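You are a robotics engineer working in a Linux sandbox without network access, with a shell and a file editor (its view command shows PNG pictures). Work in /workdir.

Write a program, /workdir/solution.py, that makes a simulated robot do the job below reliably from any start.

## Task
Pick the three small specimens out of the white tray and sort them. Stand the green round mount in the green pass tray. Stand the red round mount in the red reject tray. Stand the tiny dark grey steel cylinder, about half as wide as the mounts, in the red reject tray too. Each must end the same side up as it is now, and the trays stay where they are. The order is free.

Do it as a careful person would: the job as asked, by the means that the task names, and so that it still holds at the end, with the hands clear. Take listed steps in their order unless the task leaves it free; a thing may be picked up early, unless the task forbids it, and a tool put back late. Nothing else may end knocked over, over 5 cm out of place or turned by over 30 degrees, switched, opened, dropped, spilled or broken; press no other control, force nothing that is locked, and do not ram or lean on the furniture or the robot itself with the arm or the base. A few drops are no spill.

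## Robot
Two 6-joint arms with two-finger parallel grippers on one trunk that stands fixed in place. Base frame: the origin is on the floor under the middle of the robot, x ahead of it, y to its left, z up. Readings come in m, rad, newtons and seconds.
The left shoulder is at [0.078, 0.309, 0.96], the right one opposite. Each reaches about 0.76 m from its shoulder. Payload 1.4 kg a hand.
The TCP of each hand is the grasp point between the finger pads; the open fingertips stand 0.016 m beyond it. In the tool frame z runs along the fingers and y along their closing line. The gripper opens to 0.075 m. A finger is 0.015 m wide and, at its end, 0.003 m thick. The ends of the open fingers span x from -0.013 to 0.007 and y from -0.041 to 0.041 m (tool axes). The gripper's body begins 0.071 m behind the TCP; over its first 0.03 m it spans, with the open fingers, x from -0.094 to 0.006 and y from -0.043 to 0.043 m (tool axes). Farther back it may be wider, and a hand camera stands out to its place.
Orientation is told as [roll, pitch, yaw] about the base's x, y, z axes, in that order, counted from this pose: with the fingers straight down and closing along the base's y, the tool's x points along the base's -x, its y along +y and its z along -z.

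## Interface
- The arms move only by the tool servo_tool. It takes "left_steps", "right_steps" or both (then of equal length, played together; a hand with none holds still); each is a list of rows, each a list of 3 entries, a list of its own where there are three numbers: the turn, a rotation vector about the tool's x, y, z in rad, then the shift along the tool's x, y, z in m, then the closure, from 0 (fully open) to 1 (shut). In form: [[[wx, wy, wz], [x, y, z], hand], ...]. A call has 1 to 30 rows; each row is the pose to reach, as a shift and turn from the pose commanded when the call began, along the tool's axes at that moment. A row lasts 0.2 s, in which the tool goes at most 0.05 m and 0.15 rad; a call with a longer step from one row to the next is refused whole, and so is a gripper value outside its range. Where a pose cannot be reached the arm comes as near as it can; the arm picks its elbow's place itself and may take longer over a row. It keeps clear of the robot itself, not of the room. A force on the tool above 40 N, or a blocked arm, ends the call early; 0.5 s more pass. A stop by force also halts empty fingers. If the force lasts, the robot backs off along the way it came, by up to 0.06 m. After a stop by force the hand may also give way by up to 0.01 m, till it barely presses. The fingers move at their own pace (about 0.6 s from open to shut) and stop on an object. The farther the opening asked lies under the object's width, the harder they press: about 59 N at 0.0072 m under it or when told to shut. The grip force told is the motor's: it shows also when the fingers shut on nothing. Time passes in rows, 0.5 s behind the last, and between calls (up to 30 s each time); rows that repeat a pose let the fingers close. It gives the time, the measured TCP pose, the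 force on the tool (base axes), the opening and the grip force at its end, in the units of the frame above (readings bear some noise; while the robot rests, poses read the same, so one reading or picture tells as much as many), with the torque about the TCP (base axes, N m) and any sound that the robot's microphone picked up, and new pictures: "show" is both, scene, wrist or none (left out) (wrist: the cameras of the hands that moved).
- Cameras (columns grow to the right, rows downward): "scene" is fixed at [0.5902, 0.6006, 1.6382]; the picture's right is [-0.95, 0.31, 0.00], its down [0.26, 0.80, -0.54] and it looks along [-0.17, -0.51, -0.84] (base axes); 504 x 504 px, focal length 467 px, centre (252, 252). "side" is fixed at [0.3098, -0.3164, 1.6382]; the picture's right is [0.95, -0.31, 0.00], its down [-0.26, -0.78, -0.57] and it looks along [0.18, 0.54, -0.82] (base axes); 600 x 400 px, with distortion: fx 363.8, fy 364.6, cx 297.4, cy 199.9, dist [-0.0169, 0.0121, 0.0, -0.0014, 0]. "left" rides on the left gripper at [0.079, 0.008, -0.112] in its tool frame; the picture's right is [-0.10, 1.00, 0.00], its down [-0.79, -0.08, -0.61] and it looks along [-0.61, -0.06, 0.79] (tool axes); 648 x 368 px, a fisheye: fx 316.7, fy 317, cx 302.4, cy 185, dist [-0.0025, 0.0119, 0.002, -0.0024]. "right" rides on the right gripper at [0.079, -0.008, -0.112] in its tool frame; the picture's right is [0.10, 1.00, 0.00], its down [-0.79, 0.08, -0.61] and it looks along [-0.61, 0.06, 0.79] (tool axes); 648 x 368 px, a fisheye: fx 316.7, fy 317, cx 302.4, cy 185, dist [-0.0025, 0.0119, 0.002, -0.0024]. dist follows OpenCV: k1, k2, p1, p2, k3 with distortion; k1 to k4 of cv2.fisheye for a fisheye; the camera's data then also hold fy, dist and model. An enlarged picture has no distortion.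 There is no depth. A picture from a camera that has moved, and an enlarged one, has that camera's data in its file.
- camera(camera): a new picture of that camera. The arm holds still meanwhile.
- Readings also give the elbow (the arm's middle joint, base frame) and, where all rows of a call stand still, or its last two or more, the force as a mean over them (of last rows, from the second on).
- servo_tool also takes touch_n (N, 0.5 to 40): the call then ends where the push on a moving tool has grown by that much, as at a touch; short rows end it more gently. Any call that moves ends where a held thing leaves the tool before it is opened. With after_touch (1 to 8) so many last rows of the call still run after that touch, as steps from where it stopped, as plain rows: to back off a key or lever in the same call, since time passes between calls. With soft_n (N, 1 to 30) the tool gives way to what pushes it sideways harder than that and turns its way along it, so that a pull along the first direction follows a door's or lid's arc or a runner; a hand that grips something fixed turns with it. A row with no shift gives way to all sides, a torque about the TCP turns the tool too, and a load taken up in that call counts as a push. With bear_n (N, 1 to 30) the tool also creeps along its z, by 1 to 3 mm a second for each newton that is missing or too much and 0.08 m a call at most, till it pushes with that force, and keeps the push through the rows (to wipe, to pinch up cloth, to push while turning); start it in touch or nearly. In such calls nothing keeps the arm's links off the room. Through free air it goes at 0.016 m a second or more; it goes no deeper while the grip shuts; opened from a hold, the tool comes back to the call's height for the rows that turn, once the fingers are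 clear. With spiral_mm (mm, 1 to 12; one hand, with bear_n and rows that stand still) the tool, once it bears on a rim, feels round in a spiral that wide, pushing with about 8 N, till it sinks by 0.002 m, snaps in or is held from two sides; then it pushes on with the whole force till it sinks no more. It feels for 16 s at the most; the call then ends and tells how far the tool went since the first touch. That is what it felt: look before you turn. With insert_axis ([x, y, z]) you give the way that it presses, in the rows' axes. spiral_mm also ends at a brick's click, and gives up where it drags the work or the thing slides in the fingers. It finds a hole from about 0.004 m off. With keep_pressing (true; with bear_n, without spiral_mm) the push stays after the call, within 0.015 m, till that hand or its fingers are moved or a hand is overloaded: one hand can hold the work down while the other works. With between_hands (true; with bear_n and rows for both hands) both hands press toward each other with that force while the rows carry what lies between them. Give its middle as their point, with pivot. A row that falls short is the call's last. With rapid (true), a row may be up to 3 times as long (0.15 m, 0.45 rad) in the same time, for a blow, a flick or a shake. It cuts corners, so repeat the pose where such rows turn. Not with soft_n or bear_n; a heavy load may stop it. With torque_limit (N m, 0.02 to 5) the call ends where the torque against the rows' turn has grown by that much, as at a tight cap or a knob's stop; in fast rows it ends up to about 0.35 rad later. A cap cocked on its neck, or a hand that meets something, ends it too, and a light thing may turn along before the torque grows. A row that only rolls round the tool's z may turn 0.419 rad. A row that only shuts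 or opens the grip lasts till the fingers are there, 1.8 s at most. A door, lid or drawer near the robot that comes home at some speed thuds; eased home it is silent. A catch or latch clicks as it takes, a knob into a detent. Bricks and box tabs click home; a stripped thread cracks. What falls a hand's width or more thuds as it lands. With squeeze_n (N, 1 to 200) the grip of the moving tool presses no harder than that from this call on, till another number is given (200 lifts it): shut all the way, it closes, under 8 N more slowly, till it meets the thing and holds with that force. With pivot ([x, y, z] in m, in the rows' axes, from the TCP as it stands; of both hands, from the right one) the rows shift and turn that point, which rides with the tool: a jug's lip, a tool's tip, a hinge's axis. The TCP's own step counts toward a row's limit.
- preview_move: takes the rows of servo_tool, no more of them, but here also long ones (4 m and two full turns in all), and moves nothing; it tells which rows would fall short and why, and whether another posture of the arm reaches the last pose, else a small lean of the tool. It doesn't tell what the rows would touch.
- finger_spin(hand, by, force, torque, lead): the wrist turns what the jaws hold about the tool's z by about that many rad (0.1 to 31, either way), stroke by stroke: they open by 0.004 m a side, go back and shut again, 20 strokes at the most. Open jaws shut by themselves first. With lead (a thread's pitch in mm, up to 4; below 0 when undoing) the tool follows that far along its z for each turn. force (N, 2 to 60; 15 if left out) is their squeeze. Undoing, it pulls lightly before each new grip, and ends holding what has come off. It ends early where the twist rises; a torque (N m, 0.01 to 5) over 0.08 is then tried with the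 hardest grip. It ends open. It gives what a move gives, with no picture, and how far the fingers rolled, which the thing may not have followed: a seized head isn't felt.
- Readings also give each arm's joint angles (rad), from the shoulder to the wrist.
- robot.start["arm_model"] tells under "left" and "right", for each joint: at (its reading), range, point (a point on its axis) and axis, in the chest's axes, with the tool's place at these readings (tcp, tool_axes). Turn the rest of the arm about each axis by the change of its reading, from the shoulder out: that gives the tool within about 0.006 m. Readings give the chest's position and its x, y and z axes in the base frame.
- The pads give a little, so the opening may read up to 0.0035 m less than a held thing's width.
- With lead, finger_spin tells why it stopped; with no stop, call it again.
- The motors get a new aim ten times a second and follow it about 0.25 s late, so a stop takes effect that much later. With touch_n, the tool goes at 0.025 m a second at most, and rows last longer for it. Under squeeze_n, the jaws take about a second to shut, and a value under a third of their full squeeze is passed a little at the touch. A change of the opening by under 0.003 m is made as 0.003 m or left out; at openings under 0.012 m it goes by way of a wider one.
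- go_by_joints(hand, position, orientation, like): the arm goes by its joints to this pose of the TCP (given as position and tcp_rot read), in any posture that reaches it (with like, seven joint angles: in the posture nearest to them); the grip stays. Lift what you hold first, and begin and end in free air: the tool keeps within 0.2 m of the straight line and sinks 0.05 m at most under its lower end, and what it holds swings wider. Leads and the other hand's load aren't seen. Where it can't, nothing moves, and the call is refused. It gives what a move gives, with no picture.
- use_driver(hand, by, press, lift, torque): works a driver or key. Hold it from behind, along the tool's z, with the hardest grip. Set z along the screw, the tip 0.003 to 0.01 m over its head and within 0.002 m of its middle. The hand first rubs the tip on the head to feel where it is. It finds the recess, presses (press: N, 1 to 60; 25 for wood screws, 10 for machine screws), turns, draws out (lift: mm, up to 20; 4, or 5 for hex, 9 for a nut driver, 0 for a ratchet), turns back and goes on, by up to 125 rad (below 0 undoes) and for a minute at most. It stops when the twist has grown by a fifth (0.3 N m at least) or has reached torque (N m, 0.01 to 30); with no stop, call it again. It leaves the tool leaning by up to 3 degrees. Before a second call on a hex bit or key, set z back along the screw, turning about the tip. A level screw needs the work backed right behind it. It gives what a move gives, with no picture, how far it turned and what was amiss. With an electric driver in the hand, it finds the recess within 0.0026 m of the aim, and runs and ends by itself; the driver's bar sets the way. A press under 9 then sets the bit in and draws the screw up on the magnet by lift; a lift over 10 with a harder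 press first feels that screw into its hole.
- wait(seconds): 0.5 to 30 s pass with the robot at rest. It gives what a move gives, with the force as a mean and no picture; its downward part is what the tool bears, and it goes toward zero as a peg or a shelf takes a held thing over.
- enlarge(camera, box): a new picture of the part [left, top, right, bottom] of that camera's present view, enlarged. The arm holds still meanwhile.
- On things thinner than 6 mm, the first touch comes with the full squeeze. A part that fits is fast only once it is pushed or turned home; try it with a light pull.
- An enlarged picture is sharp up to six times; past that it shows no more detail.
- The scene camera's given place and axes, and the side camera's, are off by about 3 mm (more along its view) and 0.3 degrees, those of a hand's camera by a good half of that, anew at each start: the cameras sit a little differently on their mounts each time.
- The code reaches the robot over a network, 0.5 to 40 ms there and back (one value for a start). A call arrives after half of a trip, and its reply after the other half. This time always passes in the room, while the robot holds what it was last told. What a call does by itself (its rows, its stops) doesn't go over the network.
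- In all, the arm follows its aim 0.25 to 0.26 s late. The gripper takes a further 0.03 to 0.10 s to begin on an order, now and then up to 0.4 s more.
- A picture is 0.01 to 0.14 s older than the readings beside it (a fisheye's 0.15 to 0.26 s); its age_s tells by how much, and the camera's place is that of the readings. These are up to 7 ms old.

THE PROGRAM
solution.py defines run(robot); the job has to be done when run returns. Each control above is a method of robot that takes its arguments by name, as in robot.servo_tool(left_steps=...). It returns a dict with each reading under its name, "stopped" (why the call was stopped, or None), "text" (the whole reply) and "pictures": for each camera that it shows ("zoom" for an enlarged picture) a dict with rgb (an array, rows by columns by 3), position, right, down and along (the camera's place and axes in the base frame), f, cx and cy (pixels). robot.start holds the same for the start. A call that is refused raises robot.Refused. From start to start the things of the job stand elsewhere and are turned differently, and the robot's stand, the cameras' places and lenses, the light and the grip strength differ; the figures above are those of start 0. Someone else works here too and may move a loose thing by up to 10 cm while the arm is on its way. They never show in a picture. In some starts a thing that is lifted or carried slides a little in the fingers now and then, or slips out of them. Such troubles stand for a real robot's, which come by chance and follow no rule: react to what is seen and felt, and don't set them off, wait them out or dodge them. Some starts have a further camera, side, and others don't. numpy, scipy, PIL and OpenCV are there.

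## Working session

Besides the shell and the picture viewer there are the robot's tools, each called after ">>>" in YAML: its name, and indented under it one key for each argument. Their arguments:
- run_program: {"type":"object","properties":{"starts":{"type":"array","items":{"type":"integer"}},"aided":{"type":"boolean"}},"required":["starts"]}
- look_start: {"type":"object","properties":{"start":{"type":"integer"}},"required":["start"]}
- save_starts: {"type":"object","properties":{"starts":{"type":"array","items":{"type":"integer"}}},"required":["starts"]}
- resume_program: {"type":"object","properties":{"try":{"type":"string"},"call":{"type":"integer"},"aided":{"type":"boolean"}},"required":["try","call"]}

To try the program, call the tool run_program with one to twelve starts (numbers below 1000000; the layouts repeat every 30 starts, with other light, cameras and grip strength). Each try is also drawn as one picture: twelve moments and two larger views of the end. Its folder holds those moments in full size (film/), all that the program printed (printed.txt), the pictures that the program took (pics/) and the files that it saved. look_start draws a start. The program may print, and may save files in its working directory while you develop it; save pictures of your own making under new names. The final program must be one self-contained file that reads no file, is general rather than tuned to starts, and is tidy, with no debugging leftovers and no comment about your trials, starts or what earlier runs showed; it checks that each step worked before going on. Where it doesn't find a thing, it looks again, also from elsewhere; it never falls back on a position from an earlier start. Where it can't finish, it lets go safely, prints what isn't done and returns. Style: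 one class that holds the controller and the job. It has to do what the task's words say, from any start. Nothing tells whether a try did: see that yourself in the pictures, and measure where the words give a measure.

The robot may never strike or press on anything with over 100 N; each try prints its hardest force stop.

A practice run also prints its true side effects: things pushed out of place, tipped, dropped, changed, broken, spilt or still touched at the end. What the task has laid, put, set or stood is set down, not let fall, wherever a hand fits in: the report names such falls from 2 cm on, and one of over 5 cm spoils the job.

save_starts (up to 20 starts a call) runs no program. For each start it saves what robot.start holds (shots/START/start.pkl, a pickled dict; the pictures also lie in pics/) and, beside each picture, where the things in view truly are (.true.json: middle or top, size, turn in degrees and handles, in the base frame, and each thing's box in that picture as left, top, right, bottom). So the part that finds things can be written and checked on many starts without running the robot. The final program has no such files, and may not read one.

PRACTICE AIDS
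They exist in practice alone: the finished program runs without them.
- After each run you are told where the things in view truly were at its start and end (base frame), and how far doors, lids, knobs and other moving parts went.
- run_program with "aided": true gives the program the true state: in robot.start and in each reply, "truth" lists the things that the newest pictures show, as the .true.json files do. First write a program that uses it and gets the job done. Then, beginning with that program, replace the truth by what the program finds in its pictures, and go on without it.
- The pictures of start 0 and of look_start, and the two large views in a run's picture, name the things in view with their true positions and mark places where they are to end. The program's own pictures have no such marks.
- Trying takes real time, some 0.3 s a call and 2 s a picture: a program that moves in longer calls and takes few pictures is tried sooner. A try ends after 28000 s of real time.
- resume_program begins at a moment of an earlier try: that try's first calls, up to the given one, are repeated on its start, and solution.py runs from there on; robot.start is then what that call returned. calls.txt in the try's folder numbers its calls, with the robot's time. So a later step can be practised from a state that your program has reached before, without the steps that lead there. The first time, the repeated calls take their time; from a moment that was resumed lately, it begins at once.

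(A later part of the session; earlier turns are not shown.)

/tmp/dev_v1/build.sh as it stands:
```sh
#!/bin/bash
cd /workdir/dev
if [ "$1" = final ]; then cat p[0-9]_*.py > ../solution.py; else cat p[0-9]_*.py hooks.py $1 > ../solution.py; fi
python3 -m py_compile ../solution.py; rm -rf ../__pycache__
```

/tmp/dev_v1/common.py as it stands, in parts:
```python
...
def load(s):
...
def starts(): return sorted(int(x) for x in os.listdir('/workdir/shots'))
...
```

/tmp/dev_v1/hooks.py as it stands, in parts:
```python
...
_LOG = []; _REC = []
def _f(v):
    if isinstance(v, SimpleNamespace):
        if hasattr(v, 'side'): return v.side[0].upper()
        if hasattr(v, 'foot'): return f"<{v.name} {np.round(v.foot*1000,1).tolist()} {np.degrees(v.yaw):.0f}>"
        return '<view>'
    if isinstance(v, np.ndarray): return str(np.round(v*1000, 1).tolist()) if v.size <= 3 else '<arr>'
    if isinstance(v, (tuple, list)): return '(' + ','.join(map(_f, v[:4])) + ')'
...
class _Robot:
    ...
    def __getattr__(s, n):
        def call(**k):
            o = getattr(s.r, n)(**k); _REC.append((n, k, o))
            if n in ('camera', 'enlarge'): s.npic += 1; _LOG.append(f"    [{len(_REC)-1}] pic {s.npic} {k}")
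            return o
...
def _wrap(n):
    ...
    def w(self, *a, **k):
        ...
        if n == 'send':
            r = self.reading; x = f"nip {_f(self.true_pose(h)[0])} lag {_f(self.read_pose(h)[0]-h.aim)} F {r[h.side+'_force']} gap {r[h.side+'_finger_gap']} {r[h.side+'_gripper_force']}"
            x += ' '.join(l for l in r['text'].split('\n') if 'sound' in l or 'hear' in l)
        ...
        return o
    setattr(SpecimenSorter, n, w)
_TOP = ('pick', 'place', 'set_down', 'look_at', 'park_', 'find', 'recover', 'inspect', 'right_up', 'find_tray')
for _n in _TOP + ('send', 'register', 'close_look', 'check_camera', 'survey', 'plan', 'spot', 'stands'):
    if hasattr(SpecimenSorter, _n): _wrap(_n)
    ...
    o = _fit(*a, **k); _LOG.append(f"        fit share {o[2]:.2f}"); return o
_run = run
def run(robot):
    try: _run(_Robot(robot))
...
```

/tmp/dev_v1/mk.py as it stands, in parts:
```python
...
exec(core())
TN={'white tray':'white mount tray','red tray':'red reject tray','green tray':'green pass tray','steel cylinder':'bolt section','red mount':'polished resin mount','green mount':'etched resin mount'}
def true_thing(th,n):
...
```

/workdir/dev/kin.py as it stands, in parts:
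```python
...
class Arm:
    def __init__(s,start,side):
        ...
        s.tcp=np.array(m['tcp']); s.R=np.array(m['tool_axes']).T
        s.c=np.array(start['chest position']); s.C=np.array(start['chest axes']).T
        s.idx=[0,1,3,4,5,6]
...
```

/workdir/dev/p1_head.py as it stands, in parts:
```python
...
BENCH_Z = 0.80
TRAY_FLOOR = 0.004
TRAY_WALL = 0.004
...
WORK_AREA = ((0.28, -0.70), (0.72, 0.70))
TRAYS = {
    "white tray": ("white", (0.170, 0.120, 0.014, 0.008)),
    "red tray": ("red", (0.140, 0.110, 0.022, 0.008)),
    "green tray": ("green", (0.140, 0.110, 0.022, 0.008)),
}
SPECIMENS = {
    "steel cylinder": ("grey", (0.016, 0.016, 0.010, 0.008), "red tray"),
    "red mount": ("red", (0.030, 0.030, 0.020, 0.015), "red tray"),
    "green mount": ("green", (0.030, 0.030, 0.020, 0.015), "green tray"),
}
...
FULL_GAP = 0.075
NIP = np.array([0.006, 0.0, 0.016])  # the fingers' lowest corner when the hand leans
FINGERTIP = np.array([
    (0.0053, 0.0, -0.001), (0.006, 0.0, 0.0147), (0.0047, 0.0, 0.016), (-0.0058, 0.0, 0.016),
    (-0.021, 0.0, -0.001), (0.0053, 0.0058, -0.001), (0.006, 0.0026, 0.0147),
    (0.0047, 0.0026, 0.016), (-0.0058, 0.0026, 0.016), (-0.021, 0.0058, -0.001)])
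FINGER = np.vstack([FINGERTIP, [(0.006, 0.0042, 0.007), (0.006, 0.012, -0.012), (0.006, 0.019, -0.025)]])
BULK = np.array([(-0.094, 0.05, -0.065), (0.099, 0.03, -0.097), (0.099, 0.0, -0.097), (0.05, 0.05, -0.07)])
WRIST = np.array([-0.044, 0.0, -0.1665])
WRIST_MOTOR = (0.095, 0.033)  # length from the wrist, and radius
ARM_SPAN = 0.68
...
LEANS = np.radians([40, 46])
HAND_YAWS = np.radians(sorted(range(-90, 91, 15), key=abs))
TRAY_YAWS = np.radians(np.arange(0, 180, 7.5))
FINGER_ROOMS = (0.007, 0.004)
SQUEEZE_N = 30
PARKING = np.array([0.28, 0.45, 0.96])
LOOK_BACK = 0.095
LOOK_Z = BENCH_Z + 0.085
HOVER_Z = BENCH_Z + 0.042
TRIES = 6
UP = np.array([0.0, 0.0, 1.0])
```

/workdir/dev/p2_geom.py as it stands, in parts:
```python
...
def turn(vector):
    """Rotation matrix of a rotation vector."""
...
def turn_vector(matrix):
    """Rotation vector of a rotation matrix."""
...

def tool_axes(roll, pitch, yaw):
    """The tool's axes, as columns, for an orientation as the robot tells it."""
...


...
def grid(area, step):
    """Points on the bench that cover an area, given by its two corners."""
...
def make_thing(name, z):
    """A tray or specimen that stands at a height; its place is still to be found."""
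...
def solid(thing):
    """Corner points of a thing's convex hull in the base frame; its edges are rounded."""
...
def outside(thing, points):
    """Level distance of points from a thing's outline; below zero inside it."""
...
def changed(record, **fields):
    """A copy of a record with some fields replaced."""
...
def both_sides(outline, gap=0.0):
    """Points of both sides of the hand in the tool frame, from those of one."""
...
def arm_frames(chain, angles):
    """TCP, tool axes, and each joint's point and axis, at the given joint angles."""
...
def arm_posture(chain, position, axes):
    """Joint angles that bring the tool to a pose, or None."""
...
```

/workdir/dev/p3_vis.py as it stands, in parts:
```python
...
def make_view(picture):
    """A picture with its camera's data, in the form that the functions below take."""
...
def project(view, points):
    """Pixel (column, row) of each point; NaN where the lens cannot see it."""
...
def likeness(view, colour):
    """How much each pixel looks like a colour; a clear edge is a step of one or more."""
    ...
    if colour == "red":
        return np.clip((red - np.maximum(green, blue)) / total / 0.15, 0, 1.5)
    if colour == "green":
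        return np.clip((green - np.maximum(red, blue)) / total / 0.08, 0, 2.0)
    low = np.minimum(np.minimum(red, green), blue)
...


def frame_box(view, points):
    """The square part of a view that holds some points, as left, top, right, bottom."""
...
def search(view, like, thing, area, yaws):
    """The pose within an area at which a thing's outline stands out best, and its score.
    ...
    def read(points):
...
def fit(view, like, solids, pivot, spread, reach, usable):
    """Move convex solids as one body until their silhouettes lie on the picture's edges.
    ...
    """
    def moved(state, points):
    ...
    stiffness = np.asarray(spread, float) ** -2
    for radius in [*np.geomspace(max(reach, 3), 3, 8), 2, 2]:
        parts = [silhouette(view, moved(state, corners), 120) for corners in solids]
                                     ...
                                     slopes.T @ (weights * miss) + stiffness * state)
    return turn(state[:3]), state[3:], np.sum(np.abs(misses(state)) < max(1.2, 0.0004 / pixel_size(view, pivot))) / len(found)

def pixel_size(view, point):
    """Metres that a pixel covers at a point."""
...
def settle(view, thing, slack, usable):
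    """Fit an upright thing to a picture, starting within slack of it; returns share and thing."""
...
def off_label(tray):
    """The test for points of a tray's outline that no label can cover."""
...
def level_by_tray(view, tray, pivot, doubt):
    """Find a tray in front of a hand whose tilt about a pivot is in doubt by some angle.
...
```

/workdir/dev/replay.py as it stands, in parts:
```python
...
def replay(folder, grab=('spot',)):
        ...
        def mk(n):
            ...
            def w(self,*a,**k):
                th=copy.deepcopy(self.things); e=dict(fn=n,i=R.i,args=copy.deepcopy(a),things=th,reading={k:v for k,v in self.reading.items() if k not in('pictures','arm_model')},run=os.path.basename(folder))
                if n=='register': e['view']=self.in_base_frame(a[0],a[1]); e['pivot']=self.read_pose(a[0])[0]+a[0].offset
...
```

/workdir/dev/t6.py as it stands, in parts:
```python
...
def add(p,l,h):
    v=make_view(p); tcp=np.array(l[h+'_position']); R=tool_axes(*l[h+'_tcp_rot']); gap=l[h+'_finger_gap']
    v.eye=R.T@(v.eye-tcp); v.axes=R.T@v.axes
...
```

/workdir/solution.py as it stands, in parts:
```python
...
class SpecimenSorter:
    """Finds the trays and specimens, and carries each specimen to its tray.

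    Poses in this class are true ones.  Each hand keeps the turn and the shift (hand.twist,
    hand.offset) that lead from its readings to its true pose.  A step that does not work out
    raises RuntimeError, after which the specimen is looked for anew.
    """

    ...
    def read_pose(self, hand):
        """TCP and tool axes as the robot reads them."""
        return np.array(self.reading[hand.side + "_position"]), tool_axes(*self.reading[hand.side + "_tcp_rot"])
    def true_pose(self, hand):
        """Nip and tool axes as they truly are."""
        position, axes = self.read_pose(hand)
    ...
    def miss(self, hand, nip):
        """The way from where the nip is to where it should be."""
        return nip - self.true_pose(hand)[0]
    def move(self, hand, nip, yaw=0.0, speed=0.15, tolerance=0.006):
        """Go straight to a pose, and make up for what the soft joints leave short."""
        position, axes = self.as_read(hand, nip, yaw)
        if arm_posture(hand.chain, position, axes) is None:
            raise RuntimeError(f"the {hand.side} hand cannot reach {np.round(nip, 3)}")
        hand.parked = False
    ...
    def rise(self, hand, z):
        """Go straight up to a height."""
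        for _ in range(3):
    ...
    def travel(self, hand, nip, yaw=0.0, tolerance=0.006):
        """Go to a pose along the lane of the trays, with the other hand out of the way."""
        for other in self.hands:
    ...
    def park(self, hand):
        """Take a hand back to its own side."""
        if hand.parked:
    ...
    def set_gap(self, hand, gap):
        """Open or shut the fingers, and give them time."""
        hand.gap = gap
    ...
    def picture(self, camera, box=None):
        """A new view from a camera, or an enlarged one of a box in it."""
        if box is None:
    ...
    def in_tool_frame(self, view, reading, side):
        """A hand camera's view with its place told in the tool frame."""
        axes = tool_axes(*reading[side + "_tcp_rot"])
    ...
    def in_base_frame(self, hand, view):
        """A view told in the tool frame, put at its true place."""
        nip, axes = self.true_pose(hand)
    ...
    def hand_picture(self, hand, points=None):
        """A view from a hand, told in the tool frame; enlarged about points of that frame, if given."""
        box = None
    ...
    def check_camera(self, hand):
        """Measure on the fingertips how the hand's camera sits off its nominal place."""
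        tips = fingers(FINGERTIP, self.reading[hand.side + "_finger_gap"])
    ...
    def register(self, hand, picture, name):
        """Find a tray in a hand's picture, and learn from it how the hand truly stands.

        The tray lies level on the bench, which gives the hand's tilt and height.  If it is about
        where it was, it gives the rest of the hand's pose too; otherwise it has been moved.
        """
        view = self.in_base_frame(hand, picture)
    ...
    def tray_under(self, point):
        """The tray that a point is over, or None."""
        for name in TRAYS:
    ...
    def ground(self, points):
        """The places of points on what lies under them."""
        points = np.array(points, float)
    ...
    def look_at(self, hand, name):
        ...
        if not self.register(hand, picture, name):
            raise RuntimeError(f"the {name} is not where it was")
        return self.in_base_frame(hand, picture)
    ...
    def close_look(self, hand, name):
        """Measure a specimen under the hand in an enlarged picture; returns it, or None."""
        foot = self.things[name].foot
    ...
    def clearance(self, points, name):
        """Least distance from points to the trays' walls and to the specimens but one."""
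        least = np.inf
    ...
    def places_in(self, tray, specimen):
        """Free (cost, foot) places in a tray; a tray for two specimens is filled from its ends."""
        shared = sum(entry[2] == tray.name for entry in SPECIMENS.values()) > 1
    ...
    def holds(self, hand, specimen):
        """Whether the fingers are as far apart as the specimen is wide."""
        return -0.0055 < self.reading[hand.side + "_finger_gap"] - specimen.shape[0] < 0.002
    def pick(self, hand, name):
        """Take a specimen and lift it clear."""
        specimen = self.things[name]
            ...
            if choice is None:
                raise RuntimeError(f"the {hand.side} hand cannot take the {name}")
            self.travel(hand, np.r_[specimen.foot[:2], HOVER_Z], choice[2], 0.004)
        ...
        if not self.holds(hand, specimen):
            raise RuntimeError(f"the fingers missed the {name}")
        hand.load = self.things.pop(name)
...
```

View /workdir/dev/a.png

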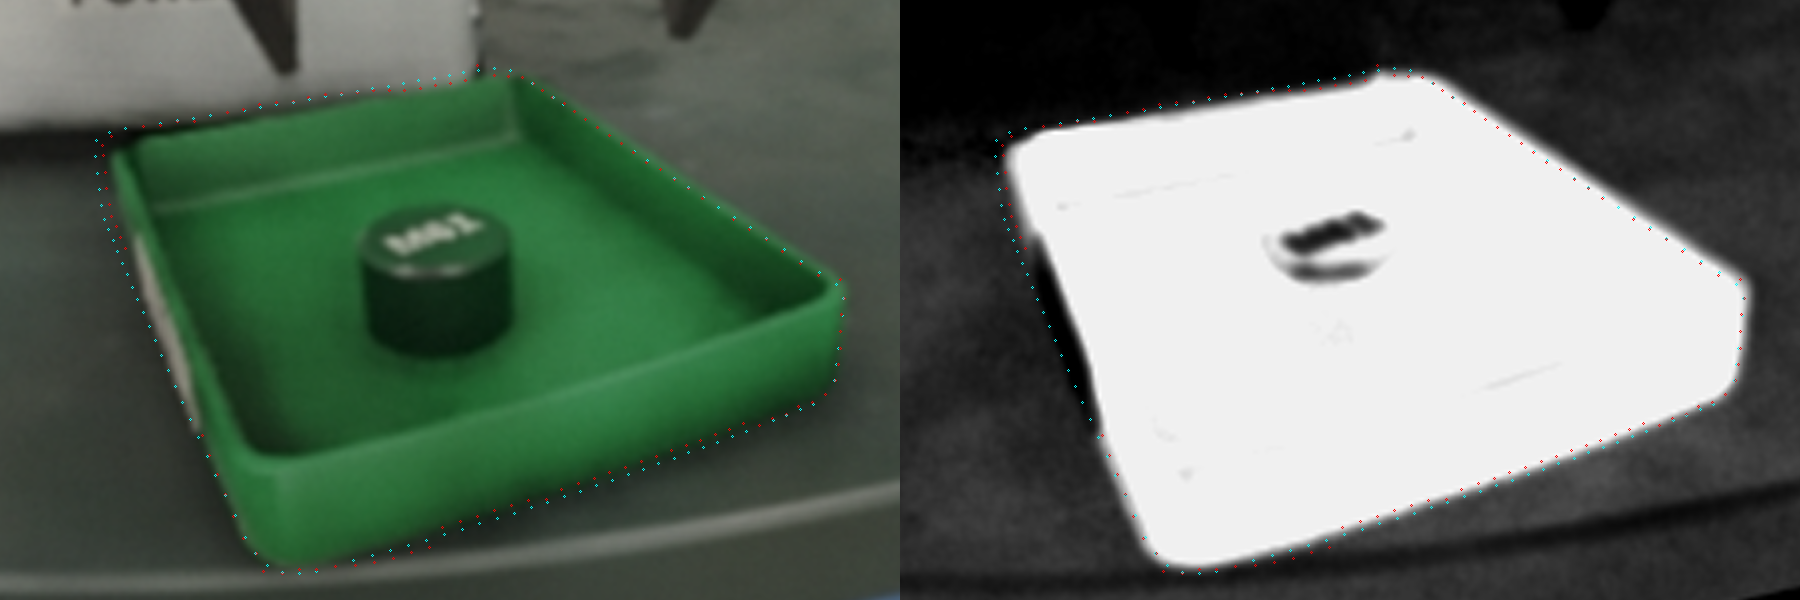

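```bash
cd /workdir/dev; python3 - <<'EOF'
s=open('p3_vis.py').read()
s=s.replace("return np.clip((red - np.maximum(green, blue)) / total / 0.15, 0, 1.5)","return np.clip((red - np.maximum(green, blue)) / total / 0.15, 0, 2.0)")
s=s.replace("return np.clip((green - np.maximum(red, blue)) / total / 0.08, 0, 2.0)","return np.clip((green - np.maximum(red, blue)) / total / 0.08, 0, 3.0)")
s=s.replace("for radius in [*np.geomspace(max(reach, 3), 3, 8), 2, 2]:","for radius in [*np.geomspace(max(reach, 3), 3, 8), 2.5, 2.5, 2]:")
s=s.replace("< max(1.2, 0.0004 /","< max(1.5, 0.0004 /")
open('p3_vis.py','w').write(s)
EOF
python3 t9.py '/workdir/runs/007_start[35]' > /tmp/a & python3 t9.py '/workdir/runs/007_start[024]' > /tmp/b; wait; cat /tmp/a /tmp/b | grep -v white
cat > p4_ctl.py <<'EOF'


# ----------------------------------------------------------------------------------- the job

class SpecimenSorter:
    """Finds the trays and specimens, and carries each specimen to its tray.

    Poses in this class are true ones.  Each hand keeps the turn and the shift (hand.twist,
    hand.offset) that lead from its readings to its true pose.  A step that does not work out
    raises RuntimeError; the hands are then freed, and the specimen is looked for anew.
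    """

    def __init__(self, robot):
        self.robot = robot
        self.reading = robot.start
        self.fixed_cameras = [name for name in ("scene", "side") if name in robot.start["pictures"]]
        self.hands = [self.make_hand(side) for side in ("left", "right")]
        self.things = {}
        self.last_seen = {}
        self.lane_x = np.inf
        self.back_x = np.inf

    def make_hand(self, side):
        model = self.reading["arm_model"][side]
        live = [i for i, axis in enumerate(model["axis"]) if np.any(axis)]
        at, limits, points, axes = (np.array(model[key], float)[live] for key in ("at", "range", "point", "axis"))
        chain = SimpleNamespace(
            at=at, limits=limits, points=points, axes=axes / np.linalg.norm(axes, axis=1, keepdims=True),
            tcp=np.array(model["tcp"]), tool=np.array(model["tool_axes"]).T,
            chest=np.array(self.reading["chest position"]), chest_axes=np.array(self.reading["chest axes"]).T)
        hand = SimpleNamespace(
            side=side, chain=chain, shoulder=chain.chest + chain.chest_axes @ points[0],
            twist=np.eye(3), offset=np.zeros(3), measured=False, camera_shift=None,
            gap=FULL_GAP, parked=False, load=None, grip=None)
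        hand.aim, hand.aim_axes = self.read_pose(hand)
        return hand

    def other(self, hand):
        return self.hands[hand is self.hands[0]]

    # ---- moving

    def read_pose(self, hand):
        """TCP and tool axes as the robot reads them."""
        return np.array(self.reading[hand.side + "_position"]), tool_axes(*self.reading[hand.side + "_tcp_rot"])

    def true_pose(self, hand):
        """Nip and tool axes as they truly are."""
        position, axes = self.read_pose(hand)
        axes = hand.twist @ axes
        return position + hand.offset + axes @ NIP, axes

    @staticmethod
    def as_read(hand, nip, axes):
        """What the robot reads when a hand truly has this nip and these axes."""
        return nip - axes @ NIP - hand.offset, hand.twist.T @ axes

    def miss(self, hand, nip):
        """The way from where the nip is to where it should be."""
        return nip - self.true_pose(hand)[0]

    def lead(self, hand):
        """How far the command lies below the hand."""
        return self.read_pose(hand)[0][2] - hand.aim[2]

    def send(self, hand, shift, axes=None, speed=0.05, pause=1, **options):
        """Shift a hand's command straight and smoothly, and turn it to axes of the readings' frame."""
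        spin = np.zeros(3) if axes is None else turn_vector(axes @ hand.aim_axes.T)
        rows = int(np.ceil(max(np.linalg.norm(shift) / (0.2 * speed), np.linalg.norm(spin) / 0.08, 1)))
        shares = np.arange(1, rows + 1) / rows
        shares = np.r_[shares - 0.5 * np.sin(2 * np.pi * shares) / (2 * np.pi), np.ones(pause)]
        closure = float(np.clip(1 - hand.gap / FULL_GAP, 0, 1))
        reached = 0.0
        for part in np.array_split(shares, len(shares) // 30 + 1):
            steps = [[(hand.aim_axes.T @ spin * share).tolist(), (hand.aim_axes.T @ shift * share).tolist(), closure]
                     for share in part - reached]
            self.reading = self.robot.servo_tool(**{hand.side + "_steps": steps}, **options)
            if self.reading["stopped"]:
                hand.aim, hand.aim_axes = self.read_pose(hand)
                raise RuntimeError(f"the {hand.side} hand was stopped ({self.reading['stopped']})")
            hand.aim = hand.aim + shift * (part[-1] - reached)
            hand.aim_axes = turn(spin * (part[-1] - reached)) @ hand.aim_axes
            reached = part[-1]
            if hand.load and not self.holds(hand, hand.load):
                raise RuntimeError(f"the {hand.load.name} has left the fingers")

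    def move(self, hand, nip, axes, tolerance):
        """Go straight to a pose, and make up for what the soft joints leave short."""
        position, read_axes = self.as_read(hand, nip, axes)
        if arm_posture(hand.chain, position, read_axes) is None:
            raise RuntimeError(f"the {hand.side} hand cannot reach {np.round(nip, 3)}")
        hand.parked = False
        sag = max(-self.lead(hand), 0) if nip[2] > self.true_pose(hand)[0][2] - 0.01 else 0
        self.send(hand, position + sag * UP - hand.aim, read_axes, 0.08 if hand.load else 0.15)
        for _ in range(2):
            miss = self.miss(hand, nip)
            miss[2] = max(miss[2], 0) + min(miss[2] + 0.008, 0)
            if np.linalg.norm(miss) > tolerance:
                self.send(hand, 0.8 * miss)

    def rise(self, hand, z):
        """Go straight up to a height."""
        for _ in range(3):
            lacking = z - self.true_pose(hand)[0][2]
            if lacking > 0.003:
                self.send(hand, lacking * UP)

    def lower(self, hand, nip, beyond=0.0):
        """Come straight down onto a place, or beyond it, in ever shorter steps.

        Returns whether something stopped the hand on the way; it then rests there without pressing.
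        """
        least_lead = np.inf
        for _ in range(20):
            step = self.miss(hand, nip)
            height = -step[2]
            if height + beyond < 0.001:
                break
            step[2] = -min(max(0.6 * height, 0.003), height + beyond)
            if height < 0.004:
                step[:2] = 0
            self.send(hand, step * [0.8, 0.8, 1], speed=0.04)
            least_lead = min(least_lead, self.lead(hand))
            pressed = self.lead(hand) - least_lead
            if pressed > 0.0045:
                self.send(hand, pressed * UP)
                return True
        return False

    def travel(self, hand, nip, axes, tolerance=0.005):
        """Go to a pose along the lane of the trays, with the other hand out of the way."""
        self.park(self.other(hand))
        self.rise(hand, min(nip[2], HOVER_Z))
        start, start_axes = self.true_pose(hand)
        if abs(start[1] - nip[1]) > 0.06:
            for end, end_axes in ((start, start_axes), (nip, axes)):
                if end[0] > self.lane_x + 0.01:
                    self.move(hand, np.array([self.lane_x, end[1], max(end[2], nip[2])]), end_axes, 0.012)
        self.move(hand, nip, axes, tolerance)

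    def park(self, hand):
        """Take a hand back to its own side."""
        if hand.parked:
            return
        self.rise(hand, HOVER_Z)
        nip = self.true_pose(hand)[0]
        if nip[2] < LOOK_Z - 0.01:
            self.send(hand, np.array([-LOOK_BACK / 2, 0, LOOK_Z - nip[2]]), speed=0.15)
        self.move(hand, PARKING * [1, np.sign(hand.shoulder[1]), 1], tool_axes(0, -LEANS[0], 0), 0.03)
        hand.parked = True

    def set_gap(self, hand, gap):
        """Open or shut the fingers, and give them time."""
        if gap != hand.gap:
            hand.gap = gap
            self.send(hand, np.zeros(3), pause=5 if gap == 0 else 3, squeeze_n=SQUEEZE_N)

    # ---- seeing

    def picture(self, camera, box=None):
        """A new view from a camera, or an enlarged one of a box in it."""
        if box is None:
            return make_view(self.robot.camera(camera=camera)["pictures"][camera])
        return make_view(self.robot.enlarge(camera=camera, box=box)["pictures"]["zoom"])

    def fixed_picture(self, camera, area):
        """A fixed camera's view, enlarged about an area of the bench."""
        corners = np.array(list(itertools.product(*zip(*area), (BENCH_Z, BENCH_Z + 0.03))))
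        return self.picture(camera, frame_box(make_view(self.robot.start["pictures"][camera]), corners))

    @staticmethod
    def in_tool_frame(view, reading, side):
        """A hand camera's view with its place told in the tool frame."""
        axes = tool_axes(*reading[side + "_tcp_rot"])
        return changed(view, eye=axes.T @ (view.eye - reading[side + "_position"]), axes=axes.T @ view.axes)

    def in_base_frame(self, hand, view):
        """A view told in the tool frame, put at its true place."""
        nip, axes = self.true_pose(hand)
        shift = np.zeros(3) if hand.camera_shift is None else hand.camera_shift
        return changed(view, eye=nip + axes @ (view.eye + shift - NIP), axes=axes @ view.axes)

    def hand_picture(self, hand, points=None):
        """A view from a hand, told in the tool frame; enlarged about points of that frame, if given."""
        box = None
        if points is not None:
            start = self.robot.start
            box = frame_box(self.in_tool_frame(make_view(start["pictures"][hand.side]), start, hand.side), points)
        return self.in_tool_frame(self.picture(hand.side, box), self.reading, hand.side)

    def check_camera(self, hand):
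        """Measure on the fingertips how the hand's camera sits off its nominal place."""
        self.set_gap(hand, 0.06)
        tips = both_sides(FINGERTIP, self.reading[hand.side + "_finger_gap"])
        view = self.hand_picture(hand, np.vstack(tips) * [1, 1.3, 1.5])
        _, shift, share = fit(view, likeness(view, "grey"), tips, np.zeros(3), [1e-5] * 3 + [0.003] * 3,
                              0.005 / pixel_size(view, NIP), lambda points: points[:, 2] > 0.001)
        if share > 0.6 and np.linalg.norm(shift) < 0.01:
            hand.camera_shift = -shift

    def register(self, hand, picture, name):
        """Find a tray in a hand's picture, and learn from it how the hand truly stands.

        The tray lies level on the bench, which gives the hand's tilt and height.  If it is about
        where it was, it gives the rest of the hand's pose too; otherwise it has been moved.
        """
        pivot = self.read_pose(hand)[0] + hand.offset
        doubt = np.radians(3 if hand.measured else 6)
        share, level, tray = level_by_tray(self.in_base_frame(hand, picture), make_thing(name, BENCH_Z), pivot, doubt)
        if share < 0.45:
            return False
        known = self.things.get(name, tray)
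        swing = turn(((known.yaw - tray.yaw + np.pi / 2) % np.pi - np.pi / 2) * UP)
        shift = known.foot - pivot - swing @ (tray.foot - pivot)
        if np.linalg.norm(turn_vector(swing)) > 2.3 * doubt or np.linalg.norm(shift[:2]) > 0.45 * doubt:
            known, swing, shift = tray, np.eye(3), np.zeros(3)
        shift[2] = BENCH_Z - tray.foot[2]
        self.things[name] = changed(known, foot=np.r_[known.foot[:2], BENCH_Z])
        hand.twist, hand.offset, hand.measured = swing @ level @ hand.twist, hand.offset + shift, True
        return True

    def trays(self):
        return [self.things[name] for name in TRAYS if name in self.things]

    def tray_under(self, point):
        """The tray that a point is over, or None."""
        return next((tray for tray in self.trays() if outside(tray, point) < 0), None)

    def ground(self, points):
        """The places of points on what lies under them."""
        points = np.array(points, float)
        points[..., 2] = BENCH_Z + TRAY_FLOOR * np.any([outside(tray, points) < 0 for tray in self.trays()], axis=0)
        return points

    def in_sight(self, view, points, rise):
        """Which points no tray's wall hides, if the view shows the bench too high by rise."""
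        rays = view.eye - points
        seen = np.ones(points.shape[:-1], bool)
        for tray in self.trays():
            depth = np.maximum(BENCH_Z + tray.shape[2] + rise + 0.001 - points[..., 2:], 0)
            at_rim = outside(tray, points + rays * depth / rays[..., 2:])
            seen &= (depth[..., 0] == 0) | np.where(outside(tray, points) < 0, at_rim < -TRAY_WALL, at_rim > 0)
        return seen

    def spot(self, view, name, area, rises=(0.0,)):
        """A specimen that stands in an area of a view, or None; rises are heights to allow for."""
        specimen = make_thing(name, BENCH_Z)
        step = specimen.shape[0] / 12
        feet = self.ground(grid(area, step))
        free = (feet[:, 0] < self.back_x + 0.015) | (feet[:, 2] > BENCH_Z)
        for thing in self.things.values():
            if thing.name in SPECIMENS and thing.name != name and specimen.colour == "grey":
                free &= outside(thing, feet) > 0.003
        if not free.any():
            return None

        def best(feet, rise):
            feet = feet + rise * UP
            body, mark = specimen_scores(view, specimen, feet, lambda points: self.in_sight(view, points, rise))
            index = np.argmax(body * (0.6 + 0.4 * mark))
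            return body[index] * (0.6 + 0.4 * mark[index]), mark[index], feet[index], rise

        _, _, foot, rise = max((best(feet[free], rise) for rise in rises), key=lambda entry: entry[0])
        score, mark, foot, rise = best(self.ground(grid((foot[:2] - step, foot[:2] + step), step / 3)), rise)
        if score < 0.55:
            return None
        specimen = changed(specimen, foot=foot, upright=mark > 0.5)
        share, fitted = settle(view, specimen, 0.002, lambda points: self.in_sight(view, points, rise))
        return fitted if share > 0.5 else specimen

    def note(self, specimen):
        """Remember where a specimen stands."""
        self.things[specimen.name] = changed(specimen, foot=self.ground(specimen.foot))
        self.last_seen[specimen.name] = specimen.foot

    def take_stock(self, view, area, names):
        """Look for some specimens in an area of a view; returns the names of those seen."""
        seen = []
        for name in sorted(names, key=lambda name: SPECIMENS[name][0] == "grey"):
            specimen = self.spot(view, name, area)
            if specimen:
                self.note(specimen)
                seen.append(name)
        return seen

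    def close_look(self, hand, name):
        """Measure a specimen under the hand in an enlarged picture; returns it, or None."""
        foot = self.things[name].foot
        nip, axes = self.true_pose(hand)
        region = foot + np.array(list(itertools.product((-0.03, 0.03), (-0.035, 0.035), (0, 0.02))))
        view = self.in_base_frame(hand, self.hand_picture(hand, (region - nip) @ axes + NIP))
        specimen = self.spot(view, name, (foot[:2] - 0.02, foot[:2] + 0.02), np.arange(-0.009, 0.01, 0.003))
        if specimen is None:
            return None
        self.note(specimen)
        hand.offset = hand.offset + self.things[name].foot - specimen.foot
        return self.things[name]

    def lookout(self, hand, point):
        """The nip and axes from which a hand looks at a point of the bench, or None."""
        for yaw in HAND_YAWS[np.abs(HAND_YAWS) < 1.0]:
            nip = np.r_[point[:2], LOOK_Z] - LOOK_BACK * turn(yaw * UP)[:, 0]
            axes = tool_axes(0, -LEANS[0], yaw)
            if self.can_work(hand, nip, axes, 0.6, self.back_x):
                return nip, axes
        return None

    def look_at(self, hand, tray, y):
        """Look at a tray from in front of it, as near to some y as need be; returns the view."""
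        places = [tray.foot, np.r_[tray.foot[0], np.clip(y, tray.foot[1] - 0.08, tray.foot[1] + 0.08)]]
        pose = self.lookout(hand, places[0]) or self.lookout(hand, places[1])
        if pose is None:
            raise RuntimeError(f"the {hand.side} hand cannot look at the {tray.name}")
        self.travel(hand, *pose, 0.012)
        if hand.camera_shift is None:
            self.check_camera(hand)
        picture = self.hand_picture(hand)
        if not self.register(hand, picture, tray.name):
            del self.things[tray.name]
            raise RuntimeError(f"the {tray.name} is not where it was")
        return self.in_base_frame(hand, picture)

    def around(self, point, reach):
        """The stretch of the bench's lane within some reach of a point."""
        return (np.array([min(self.lane_x, point[0]) - 0.075, point[1] - reach]),
                np.array([max(self.lane_x, point[0]) + 0.075, point[1] + reach]))

    # ---- finding

    def survey(self, name):
        """Look for a tray with the fixed cameras; the white one is known by a mount in it."""
        found = []
        for camera in self.fixed_cameras:
            view = self.picture(camera)
            tray = make_thing(name, BENCH_Z)
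            like = likeness(view, tray.colour)
            for _ in range(3 if name == "white tray" else 1):
                score, guess = search(view, like, tray, WORK_AREA, TRAY_YAWS)
                if score < 0.45:
                    break
                found.append((score, camera, settle(view, guess, 0.008, off_label(guess))[1]))
                cv2.fillConvexPoly(like, cv2.convexHull(np.int32(project(view, solid(guess)))), np.nan)
        for _, camera, tray in sorted(found, key=lambda entry: -entry[0]):
            self.things[name] = changed(tray, foot=np.r_[tray.foot[:2], BENCH_Z])
            if name != "white tray" or np.isfinite(self.lane_x):
                return
            area = (solid(tray)[:, :2].min(axis=0), solid(tray)[:, :2].max(axis=0))
            if set(self.take_stock(self.fixed_picture(camera, area), area, SPECIMENS)) - {"steel cylinder"}:
                return
            self.things = {tray.name: tray for tray in self.trays() if tray.name != name}

    def sweep(self, name):
        """Look for a tray with the hands, from well in front of the bench."""
        for hand, y in itertools.product(self.hands, (0.35, 0.1)):
            nip = np.array([PARKING[0] + 0.04, y * np.sign(hand.shoulder[1]), LOOK_Z + 0.03])
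            self.travel(hand, nip, tool_axes(0, -LEANS[0], 0), 0.02)
            if self.register(hand, self.hand_picture(hand), name):
                return

    def find_trays(self):
        """Make sure that all trays are known; the white one shows where the bench is free."""
        for name, look in itertools.product(TRAYS, (self.survey, self.sweep)):
            if name not in self.things:
                for hand in self.hands:
                    self.park(hand)
                look(name)
        if "white tray" in self.things and not np.isfinite(self.lane_x):
            white = self.things["white tray"]
            self.lane_x, self.back_x = white.foot[0], solid(white)[:, 0].max()

    def find(self, name):
        """Look for a specimen, near its last place first: with the fixed cameras, then with the hands."""
        for hand in self.hands:
            self.park(hand)
        last = self.last_seen.get(name, self.trays()[0].foot)
        ys = [y for y in last[1] + 0.17 * np.array([0, -1, 1, -2, 2, -3, 3, -4, 4]) if abs(y) < WORK_AREA[1][1]]
        for y, camera in itertools.product(ys, self.fixed_cameras):
            near = min(self.trays(), key=lambda tray: abs(tray.foot[1] - y))
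            area = self.around([near.foot[0], y], 0.09)
            if self.take_stock(self.fixed_picture(camera, (area[0] - 0.02, area[1] + 0.02)), area, [name]):
                return
        for tray in sorted(self.trays(), key=lambda tray: abs(tray.foot[1] - last[1])):
            for hand in self.hands:
                if self.lookout(hand, tray.foot):
                    if self.take_stock(self.look_at(hand, tray, tray.foot[1]), self.around(tray.foot, 0.22), [name]):
                        return
        raise RuntimeError(f"the {name} cannot be found")

    # ---- planning

    @staticmethod
    def grips(specimen, held=None):
        """The ways for the fingers to stand at a specimen; a held one keeps its lean and lift."""
        width, _, height, _ = specimen.shape
        lifts = (height / 4, 0.75 * height - 0.003)
        return [SimpleNamespace(lean=lean, lift=lift, gap=width + 2 * room, axes=tool_axes(0, -lean, yaw),
                                cost=0.03 * abs(yaw) + 0.3 * lean + 30 * lift * lift / height - 5 * room)
                for lean, lift, room, yaw in itertools.product(LEANS, lifts, FINGER_ROOMS, HAND_YAWS)
                if held is None or (lean, lift) == (held.lean, held.lift)]

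    def clearance(self, points, name):
        """Least distance from points to the trays' walls and to the specimens but one."""
        least = np.inf
        for thing in self.things.values():
            if thing.name != name:
                across = outside(thing, points)
                if thing.name in TRAYS:
                    across = np.abs(across + TRAY_WALL / 2) - TRAY_WALL / 2
                above = points[:, 2] - thing.foot[2] - thing.shape[2]
                least = min(least, np.maximum(across, above).min())
        return least

    def can_work(self, hand, nip, axes, bend, limit):
        """Whether a hand reaches a pose with its elbow bent, and stays in front of some x."""
        if np.linalg.norm((nip - hand.shoulder)[:2]) > ARM_SPAN:
            return False
        if ((np.vstack(both_sides(BULK)) - NIP) @ axes.T + nip)[:, 0].max() > limit:
            return False
        angles = arm_posture(hand.chain, *self.as_read(hand, nip, axes))
        if angles is None or angles[2] < bend + (0 if hand.measured else 0.25):
            return False
        wrist = nip + axes @ (WRIST - NIP)
        motor = hand.twist @ arm_frames(hand.chain, angles)[3][4]
        motor *= -np.sign(motor @ axes[:, 0])
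        return wrist[0] + WRIST_MOTOR[0] * motor[0] + WRIST_MOTOR[1] * np.hypot(*motor[1:]) < limit

    def choose(self, hand, specimen, places, bend=0.55, held=None):
        """The best of some (cost, foot) places for a hand and a specimen, with the grip, or None."""
        options = [(cost + grip.cost, foot, grip) for (cost, foot), grip
                   in itertools.product(places, self.grips(specimen, held))
                   if np.linalg.norm((foot - hand.shoulder)[:2]) < ARM_SPAN]
        best, least = None, np.inf
        for cost, foot, grip in sorted(options, key=lambda option: option[0]):
            if cost >= least:
                break
            nip = foot + grip.lift * UP
            points = np.vstack(both_sides(FINGER, grip.gap) + both_sides(BULK))
            room = self.clearance((points - NIP) @ grip.axes.T + nip, specimen.name)
            cost += 6 * max(0.008 - room, 0)
            tray = self.tray_under(foot)
            limit = max(self.back_x, solid(tray)[:, 0].max() - 0.02) if tray else self.back_x
            if room > 0.001 and cost < least and self.can_work(hand, nip, grip.axes, bend, limit):
                best, least = (foot, grip), cost
        return best

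    def places_in(self, tray, specimen):
        """Free (cost, foot) places in a tray; a tray for two specimens is filled from its ends."""
        shared = sum(entry[2] == tray.name for entry in SPECIMENS.values()) > 1
        wanted = tray.foot + np.outer([-1, 1], turn(tray.yaw * UP)[:, 0]) * (0.025 if shared else 0)
        places = []
        for x, y in itertools.product(np.arange(-0.06, 0.061, 0.01), repeat=2):
            foot = tray.foot + [x, y, TRAY_FLOOR]
            room = self.clearance(foot[None], specimen.name) - specimen.shape[0] / 2
            if outside(tray, foot) < 0 and room > 0.012:
                cost = np.linalg.norm((wanted - foot)[:, :2], axis=1).min() + 0.3 * x + 2 * max(0.025 - room, 0)
                places.append((cost, foot))
        return places

    def destination(self, hand, specimen, held, bend=0.55):
        """Where a hand takes a specimen, with the grip: into its tray, or None."""
        return self.choose(hand, specimen, self.places_in(self.things[SPECIMENS[specimen.name][2]], specimen), bend, held)

    def relay(self, hand, specimen, held):
        """Where a hand leaves a specimen for the other one, with the grip, or None."""
        other = self.other(hand)
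        if self.destination(other, specimen, None) is None:
            return None
        places = [(cost + (tray.name != "white tray"), foot)
                  for tray in self.trays() for cost, foot in self.places_in(tray, specimen)]
        for place in sorted(places, key=lambda place: place[0]):
            choice = self.choose(other, specimen, [place], 0.75) and self.choose(hand, specimen, [place], 0.6, held)
            if choice:
                return choice
        return None

    def plan(self, specimen):
        """The hand that moves a specimen next: one that finishes the move, if there is one."""
        for bend in (1.2, 0.6):
            picks = [(hand, self.choose(hand, specimen, [(0, specimen.foot)], bend))
                     for hand in sorted(self.hands, key=lambda hand: hand.parked)]
            for hand, choice in picks:
                if choice and self.destination(hand, specimen, choice[1], bend):
                    return hand
        for hand, choice in picks:
            if choice and self.relay(hand, specimen, choice[1]):
                return hand
        del self.things[specimen.name]
        raise RuntimeError(f"no hand can bring the {specimen.name} to its tray")

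    # ---- handling

    def holds(self, hand, specimen):
        """Whether the fingers are as far apart as the specimen is wide."""
        return -0.0055 < self.reading[hand.side + "_finger_gap"] - specimen.shape[0] < 0.002

    def approach(self, hand, name):
        """Bring the open fingers over a specimen, as a close look confirms; returns the grip."""
        for _ in range(4):
            specimen = self.things[name]
            choice = self.choose(hand, specimen, [(0, specimen.foot)])
            if choice is None:
                raise RuntimeError(f"the {hand.side} hand cannot take the {name}")
            grip = choice[1]
            self.set_gap(hand, grip.gap)
            self.travel(hand, np.r_[specimen.foot[:2], HOVER_Z], grip.axes)
            specimen = self.close_look(hand, name)
            if specimen is None:
                break
            if np.linalg.norm(self.miss(hand, specimen.foot)[:2]) < 0.01:
                return grip
        raise RuntimeError(f"the {name} is not where it was")

    def pick(self, hand, name):
        """Take a specimen and lift it clear."""
        grip = self.approach(hand, name)
        if self.lower(hand, self.things[name].foot + (grip.lift + 0.009) * UP):
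            raise RuntimeError(f"the fingers met something above the {name}")
        self.close_look(hand, name)
        specimen = self.things[name]
        nip = specimen.foot + grip.lift * UP
        if np.linalg.norm(self.miss(hand, nip)[:2]) > 0.007:
            raise RuntimeError(f"the {name} is not between the fingers")
        if self.lower(hand, nip) and self.miss(hand, nip)[2] < -0.004:
            raise RuntimeError(f"the fingers met something beside the {name}")
        self.set_gap(hand, 0)
        del self.things[name]
        if not self.holds(hand, specimen):
            raise RuntimeError(f"the fingers missed the {name}")
        hand.load, hand.grip = specimen, grip
        self.rise(hand, HOVER_Z)

    def place(self, hand):
        """Carry the held specimen to its tray, or to the other hand's reach, and set it down."""
        specimen, checked = hand.load, None
        for _ in range(5):
            choice = self.destination(hand, specimen, hand.grip) or self.relay(hand, specimen, hand.grip)
            if choice is None:
                break
            foot, grip = choice
            tray = self.tray_under(foot)
            if checked and checked.name == tray.name and np.linalg.norm(checked.foot - tray.foot) < 0.03:
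                self.set_down(hand, foot, grip)
                return
            self.travel(hand, np.array([min(foot[0], tray.foot[0] - 0.03), foot[1], HOVER_Z]), grip.axes, 0.01)
            picture = self.hand_picture(hand)
            if self.register(hand, picture, tray.name):
                checked = tray
                inside = [name for name in SPECIMENS if name in self.things and outside(tray, self.things[name].foot) < 0]
                self.take_stock(self.in_base_frame(hand, picture), self.around(tray.foot, 0.08), inside)
            else:
                self.survey(tray.name)
        raise RuntimeError(f"the {hand.side} hand finds no place for the {specimen.name}")

    def set_down(self, hand, foot, grip):
        """Lower the held specimen onto a place till the ground stops it, let go and look at it."""
        specimen = hand.load
        self.travel(hand, np.r_[foot[:2], HOVER_Z], grip.axes)
        nip = foot + grip.lift * UP
        if not self.lower(hand, nip, beyond=0.015) or self.miss(hand, nip)[2] < -0.014:
            raise RuntimeError(f"the {specimen.name} did not come to rest where it should")
        self.note(changed(specimen, foot=self.true_pose(hand)[0]))
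        hand.load = None
        self.set_gap(hand, grip.gap)
        self.rise(hand, HOVER_Z)
        if self.close_look(hand, specimen.name) is None:
            del self.things[specimen.name]

    def free(self, hand):
        """Leave a hand empty and clear of the trays: what it still holds goes back where it was."""
        if hand.load and not self.holds(hand, hand.load):
            self.last_seen[hand.load.name] = self.true_pose(hand)[0]
            hand.load = None
        if hand.load:
            self.set_down(hand, hand.load.foot, hand.grip)
        elif hand.gap == 0 and self.reading[hand.side + "_finger_gap"] > 0.002:
            self.set_gap(hand, self.reading[hand.side + "_finger_gap"] + 2 * FINGER_ROOMS[1])
        self.rise(hand, HOVER_Z)

    # ---- the whole job

    def is_sorted(self, name):
        goal = self.things.get(SPECIMENS[name][2])
        return name in self.things and goal is not None and outside(goal, self.things[name].foot) < -TRAY_WALL

    def advance(self, name):
        """Take one step with a specimen: find it, or move it on."""
        self.find_trays()
        for needed in ("white tray", SPECIMENS[name][2]):
            if needed not in self.things:
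                raise RuntimeError(f"the {needed} cannot be found")
        if name not in self.things:
            self.find(name)
            return
        foot = self.things[name].foot
        hand = self.plan(self.things[name])
        tray = min(self.trays(), key=lambda tray: outside(tray, foot))
        view = self.look_at(hand, tray, foot[1])
        self.take_stock(view, self.around(foot, 0.13), [each for each in SPECIMENS if not self.is_sorted(each)])
        if not self.is_sorted(name) and self.plan(self.things[name]) is hand:
            self.pick(hand, name)
            self.place(hand)

    def run(self):
        troubles = dict.fromkeys(SPECIMENS, 0)
        confirmed = False
        for _ in range(TRIES * 2 * len(SPECIMENS)):
            pending = [name for name in SPECIMENS if not self.is_sorted(name) and troubles[name] < TRIES]
            if not pending and confirmed:
                break
            if not pending:
                self.things = {tray.name: tray for tray in self.trays()}
                confirmed = True
                continue
            name = min(pending, key=lambda name: (troubles[name] // 2, name in self.things))
            confirmed &= name not in self.things
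            try:
                self.advance(name)
            except (RuntimeError, self.robot.Refused) as trouble:
                print(f"Trouble with the {name}: {trouble}.")
                troubles[name] += 1
                for hand in self.hands:
                    self.free(hand)
        for hand in self.hands:
            self.park(hand)
        for name in SPECIMENS:
            if not self.is_sorted(name):
                print(f"Not done: the {name} is not in the {SPECIMENS[name][2]}.")
            elif not self.things[name].upright:
                print(f"Not done: the {name} does not show its top side.")


def run(robot):
    SpecimenSorter(robot).run()
EOF
python3 - <<'EOF'
s=open('/workdir/dev/hooks.py').read()
s=s.replace("""            o = getattr(s.r, n)(**k); _REC.append((n, k, o))
""","""            try: o = getattr(s.r, n)(**k)
            except s.Refused as e: _REC.append((n, k, str(e))); raise
            _REC.append((n, k, o))
""")
s=s.replace("s.npic += 1; _LOG.append(f\"    [{len(_REC)-1}] pic {s.npic} {k}\")","_LOG.append(f\"    [{len(_REC)-1}] pic {k}\")")
s=s.replace("        return '<view>'","        return f'<grip {np.degrees(v.lean):.0f} {np.degrees(np.arctan2(-v.axes[0,1],v.axes[1,1])):.0f} {v.lift} {v.gap:.3f}>' if hasattr(v,'lean') else '<view>'")
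s=s.replace("""f"<{v.name} {np.round(v.foot*1000,1).tolist()} {np.degrees(v.yaw):.0f}>\"""","""f"<{v.name} {np.round(v.foot*1000,1).tolist()} {np.degrees(v.yaw):.0f} {'' if getattr(v,'upright',1) else 'NOMARK'}>\"""")
s=s.replace("('pick', 'place', 'set_down', 'look_at', 'park_', 'find', 'recover', 'inspect', 'right_up', 'find_tray')","('pick', 'place', 'set_down', 'look_at', 'find', 'free', 'advance', 'sweep', 'right_up')")
s=s.replace("'plan', 'spot', 'stands')","'plan', 'spot', 'approach', 'lower', 'destination', 'relay')")
s=s.replace("_run = run\n","""_ss = specimen_scores
def specimen_scores(*a):
    b, m = _ss(*a); i = np.argmax(b * (0.6 + 0.4 * m))
    if len(b) < 70: _LOG.append(f"        score {b[i]:.2f} mark {m[i]:.2f} {_f(a[2][i])}")
    return b, m
_print = print
def print(*a): _print(*a); _LOG.append('PRINT ' + ' '.join(map(str, a)))
_run = run
""")
open('/workdir/dev/hooks.py','w').write(s)
EOF
./build.sh; cat > t3.py <<'EOF'
from mk import *; from common import *
import time
for s in starts():
    d,th=load(s)
    class R:
        start=d
        def camera(self,camera): return d
        def enlarge(self,camera,box): return dict(pictures=dict(zoom=d['pictures'][camera]))
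    S=SpecimenSorter(R()); t=time.time()
    for n in TRAYS: S.survey(n)
    print(s,list(d['pictures'])[-1],f'{time.time()-t:.1f}',' '.join(n[:7]+str(((S.things[n].foot-true_thing(th,n).foot)[:2]*1000).round().astype(int)) if n in S.things and TN[n] in th else n[:7]+(' ?' if n in S.things else ' -') for n in TN))
EOF
python3 t3.py
```

```text
start3 24 red t 0.79 [2.2 1.9] [ 1.7  8.4 -6.7] 30.2 1.2s
start3 39 red t 0.89 [2.6 2.2] [ 2.  10.5 -6.2] 29.0 1.2s
start3 55 red t 0.62 [1.4 2.5] [ 1.6  8.9 -7.1] 31.4 1.2s
start3 69 red t 0.90 [2.6 2.5] [ 1.6  8.5 -5.5] 29.9 1.2s
start5 24 red t 0.84 [-4.1 -0.1] [ 4.3  3.3 -2.7] 154.1 1.1s
start5 40 red t 0.84 [-3.6 -0.1] [ 4.9  2.1 -2.3] 154.4 1.2s
start0 25 red t 0.93 [2.1 0.5] [-0.8  4.3 -2.4] 1.6 1.2s
start0 41 red t 0.95 [2.1 0.4] [-0.5  3.  -4.2] 1.7 1.2s
start0 59 red t 0.48 [2.2 0.7] [-1.8  3.2 -3.1] 1.4 1.2s
start0 74 red t 0.96 [2.3 0.4] [-0.8  2.6 -3.9] 1.6 1.2s
start0 93 green 0.66 [ 3.8 -0.9] [-22.9   0.5  -5.4] 17.1 1.2s
start0 109 green 0.62 [1.4 0.8] [ 3.7  3.4 -0.8] 20.3 1.2s
start2 27 red t 0.74 [-0.7 -1.6] [-8.8  3.1  3.7] 50.6 1.2s
start2 43 red t 0.98 [-0.5 -1.7] [-8.   3.2  3.9] 50.7 1.2s
start2 62 red t 0.64 [-0.6 -1.3] [-8.2  4.3  3.8] 50.1 1.2s
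start2 79 red t 0.94 [-0.4 -1.8] [-7.8  3.3  3.6] 50.5 1.2s
start4 25 red t 0.92 [ 4.7 -5.8] [-3.6  6.1 12.2] 167.7 1.2s
start4 41 red t 0.94 [ 4.8 -5.3] [-3.1  7.9 12. ] 166.3 1.2s
0 side 2.1 white t[-3 11] red tra[0 2] green t[-2  1] steel c - red mou[-3  5] green m -
1 side 2.1 white t[ 4 -7] red tra[ 0 -4] green t[ 1 -5] steel c[ 4 -8] red mou[ 4 -8] green m[ 4 -8]
2 side 2.1 white t[-5 -1] red tra[-4 -1] green t[4 1] steel c[-4 -1] red mou[-5  0] green m[-4 -1]
3 side 2.1 white t[-2  2] red tra[ 0 -2] green t[-1  1] steel c - red mou[-2 -1] green m -
4 side 2.1 white t[0 4] red tra[1 8] green t[ 5 -5] steel c - red mou[0 5] green m -
5 side 2.2 white t[3 1] red tra[4 1] green t[ 7 -4] steel c[3 0] red mou[3 1] green m[3 1]
6 side 2.2 white t[-3 -1] red tra[-3 -3] green t[2 1] steel c[-2 -1] red mou[-2 -1] green m[-2 -1]
7 side 2.2 white t[-3  3] red tra[-2  1] green t[-1 -1] steel c - red mou[-3  0] green m -
8 side 2.1 white t[5 1] red tra[6 6] green t[ 5 -7] steel c - red mou[5 4] green m[5 4]
9 side 2.1 white t[ 4 -2] red tra[5 1] green t[3 1] steel c[ 5 -4] red mou[ 5 -4] green m[ 5 -4]
10 side 2.1 white t[-1  7] red tra[ 0 -3] green t[ 0 -4] steel c[0 7] red mou[0 6] green m -
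11 side 2.2 white t[12 -1] red tra[ 5 -2] green t[ 5 -2] steel c[ 4 -2] red mou[ 4 -2] green m[ 5 -2]
12 side 2.2 white t[-6  9] red tra[-3  0] green t[-5  2] steel c[-6  8] red mou[-5  8] green m -
13 side 2.3 white t[-3  4] red tra[-3  0] green t[-2  0] steel c[-2  2] red mou[-2  3] green m[-2  3]
14 side 2.3 white t[-2  3] red tra[0 2] green t[ 0 13] steel c[-2  6] red mou[-2  5] green m[-1  5]
15 side 2.3 white t[-6  1] red tra[-6  2] green t[1 1] steel c[-6  2] red mou[-6  2] green m[-6  1]
16 side 2.4 white t[ 2 -7] red tra[ 0 -2] green t[-2 -3] steel c[ 2 -7] red mou[ 2 -7] green m[ 2 -7]
17 side 2.3 white t[-3 -1] red tra[-6 -4] green t[1 6] steel c - red mou[-3  0] green m -
18 side 2.3 white t[ 7 -4] red tra[ 7 -3] green t[ 9 -4] steel c[ 8 -5] red mou[ 8 -6] green m[ 8 -6]
19 side 2.2 white t[2 3] red tra[2 3] green t[2 1] steel c[2 2] red mou[2 3] green m[2 2]
```

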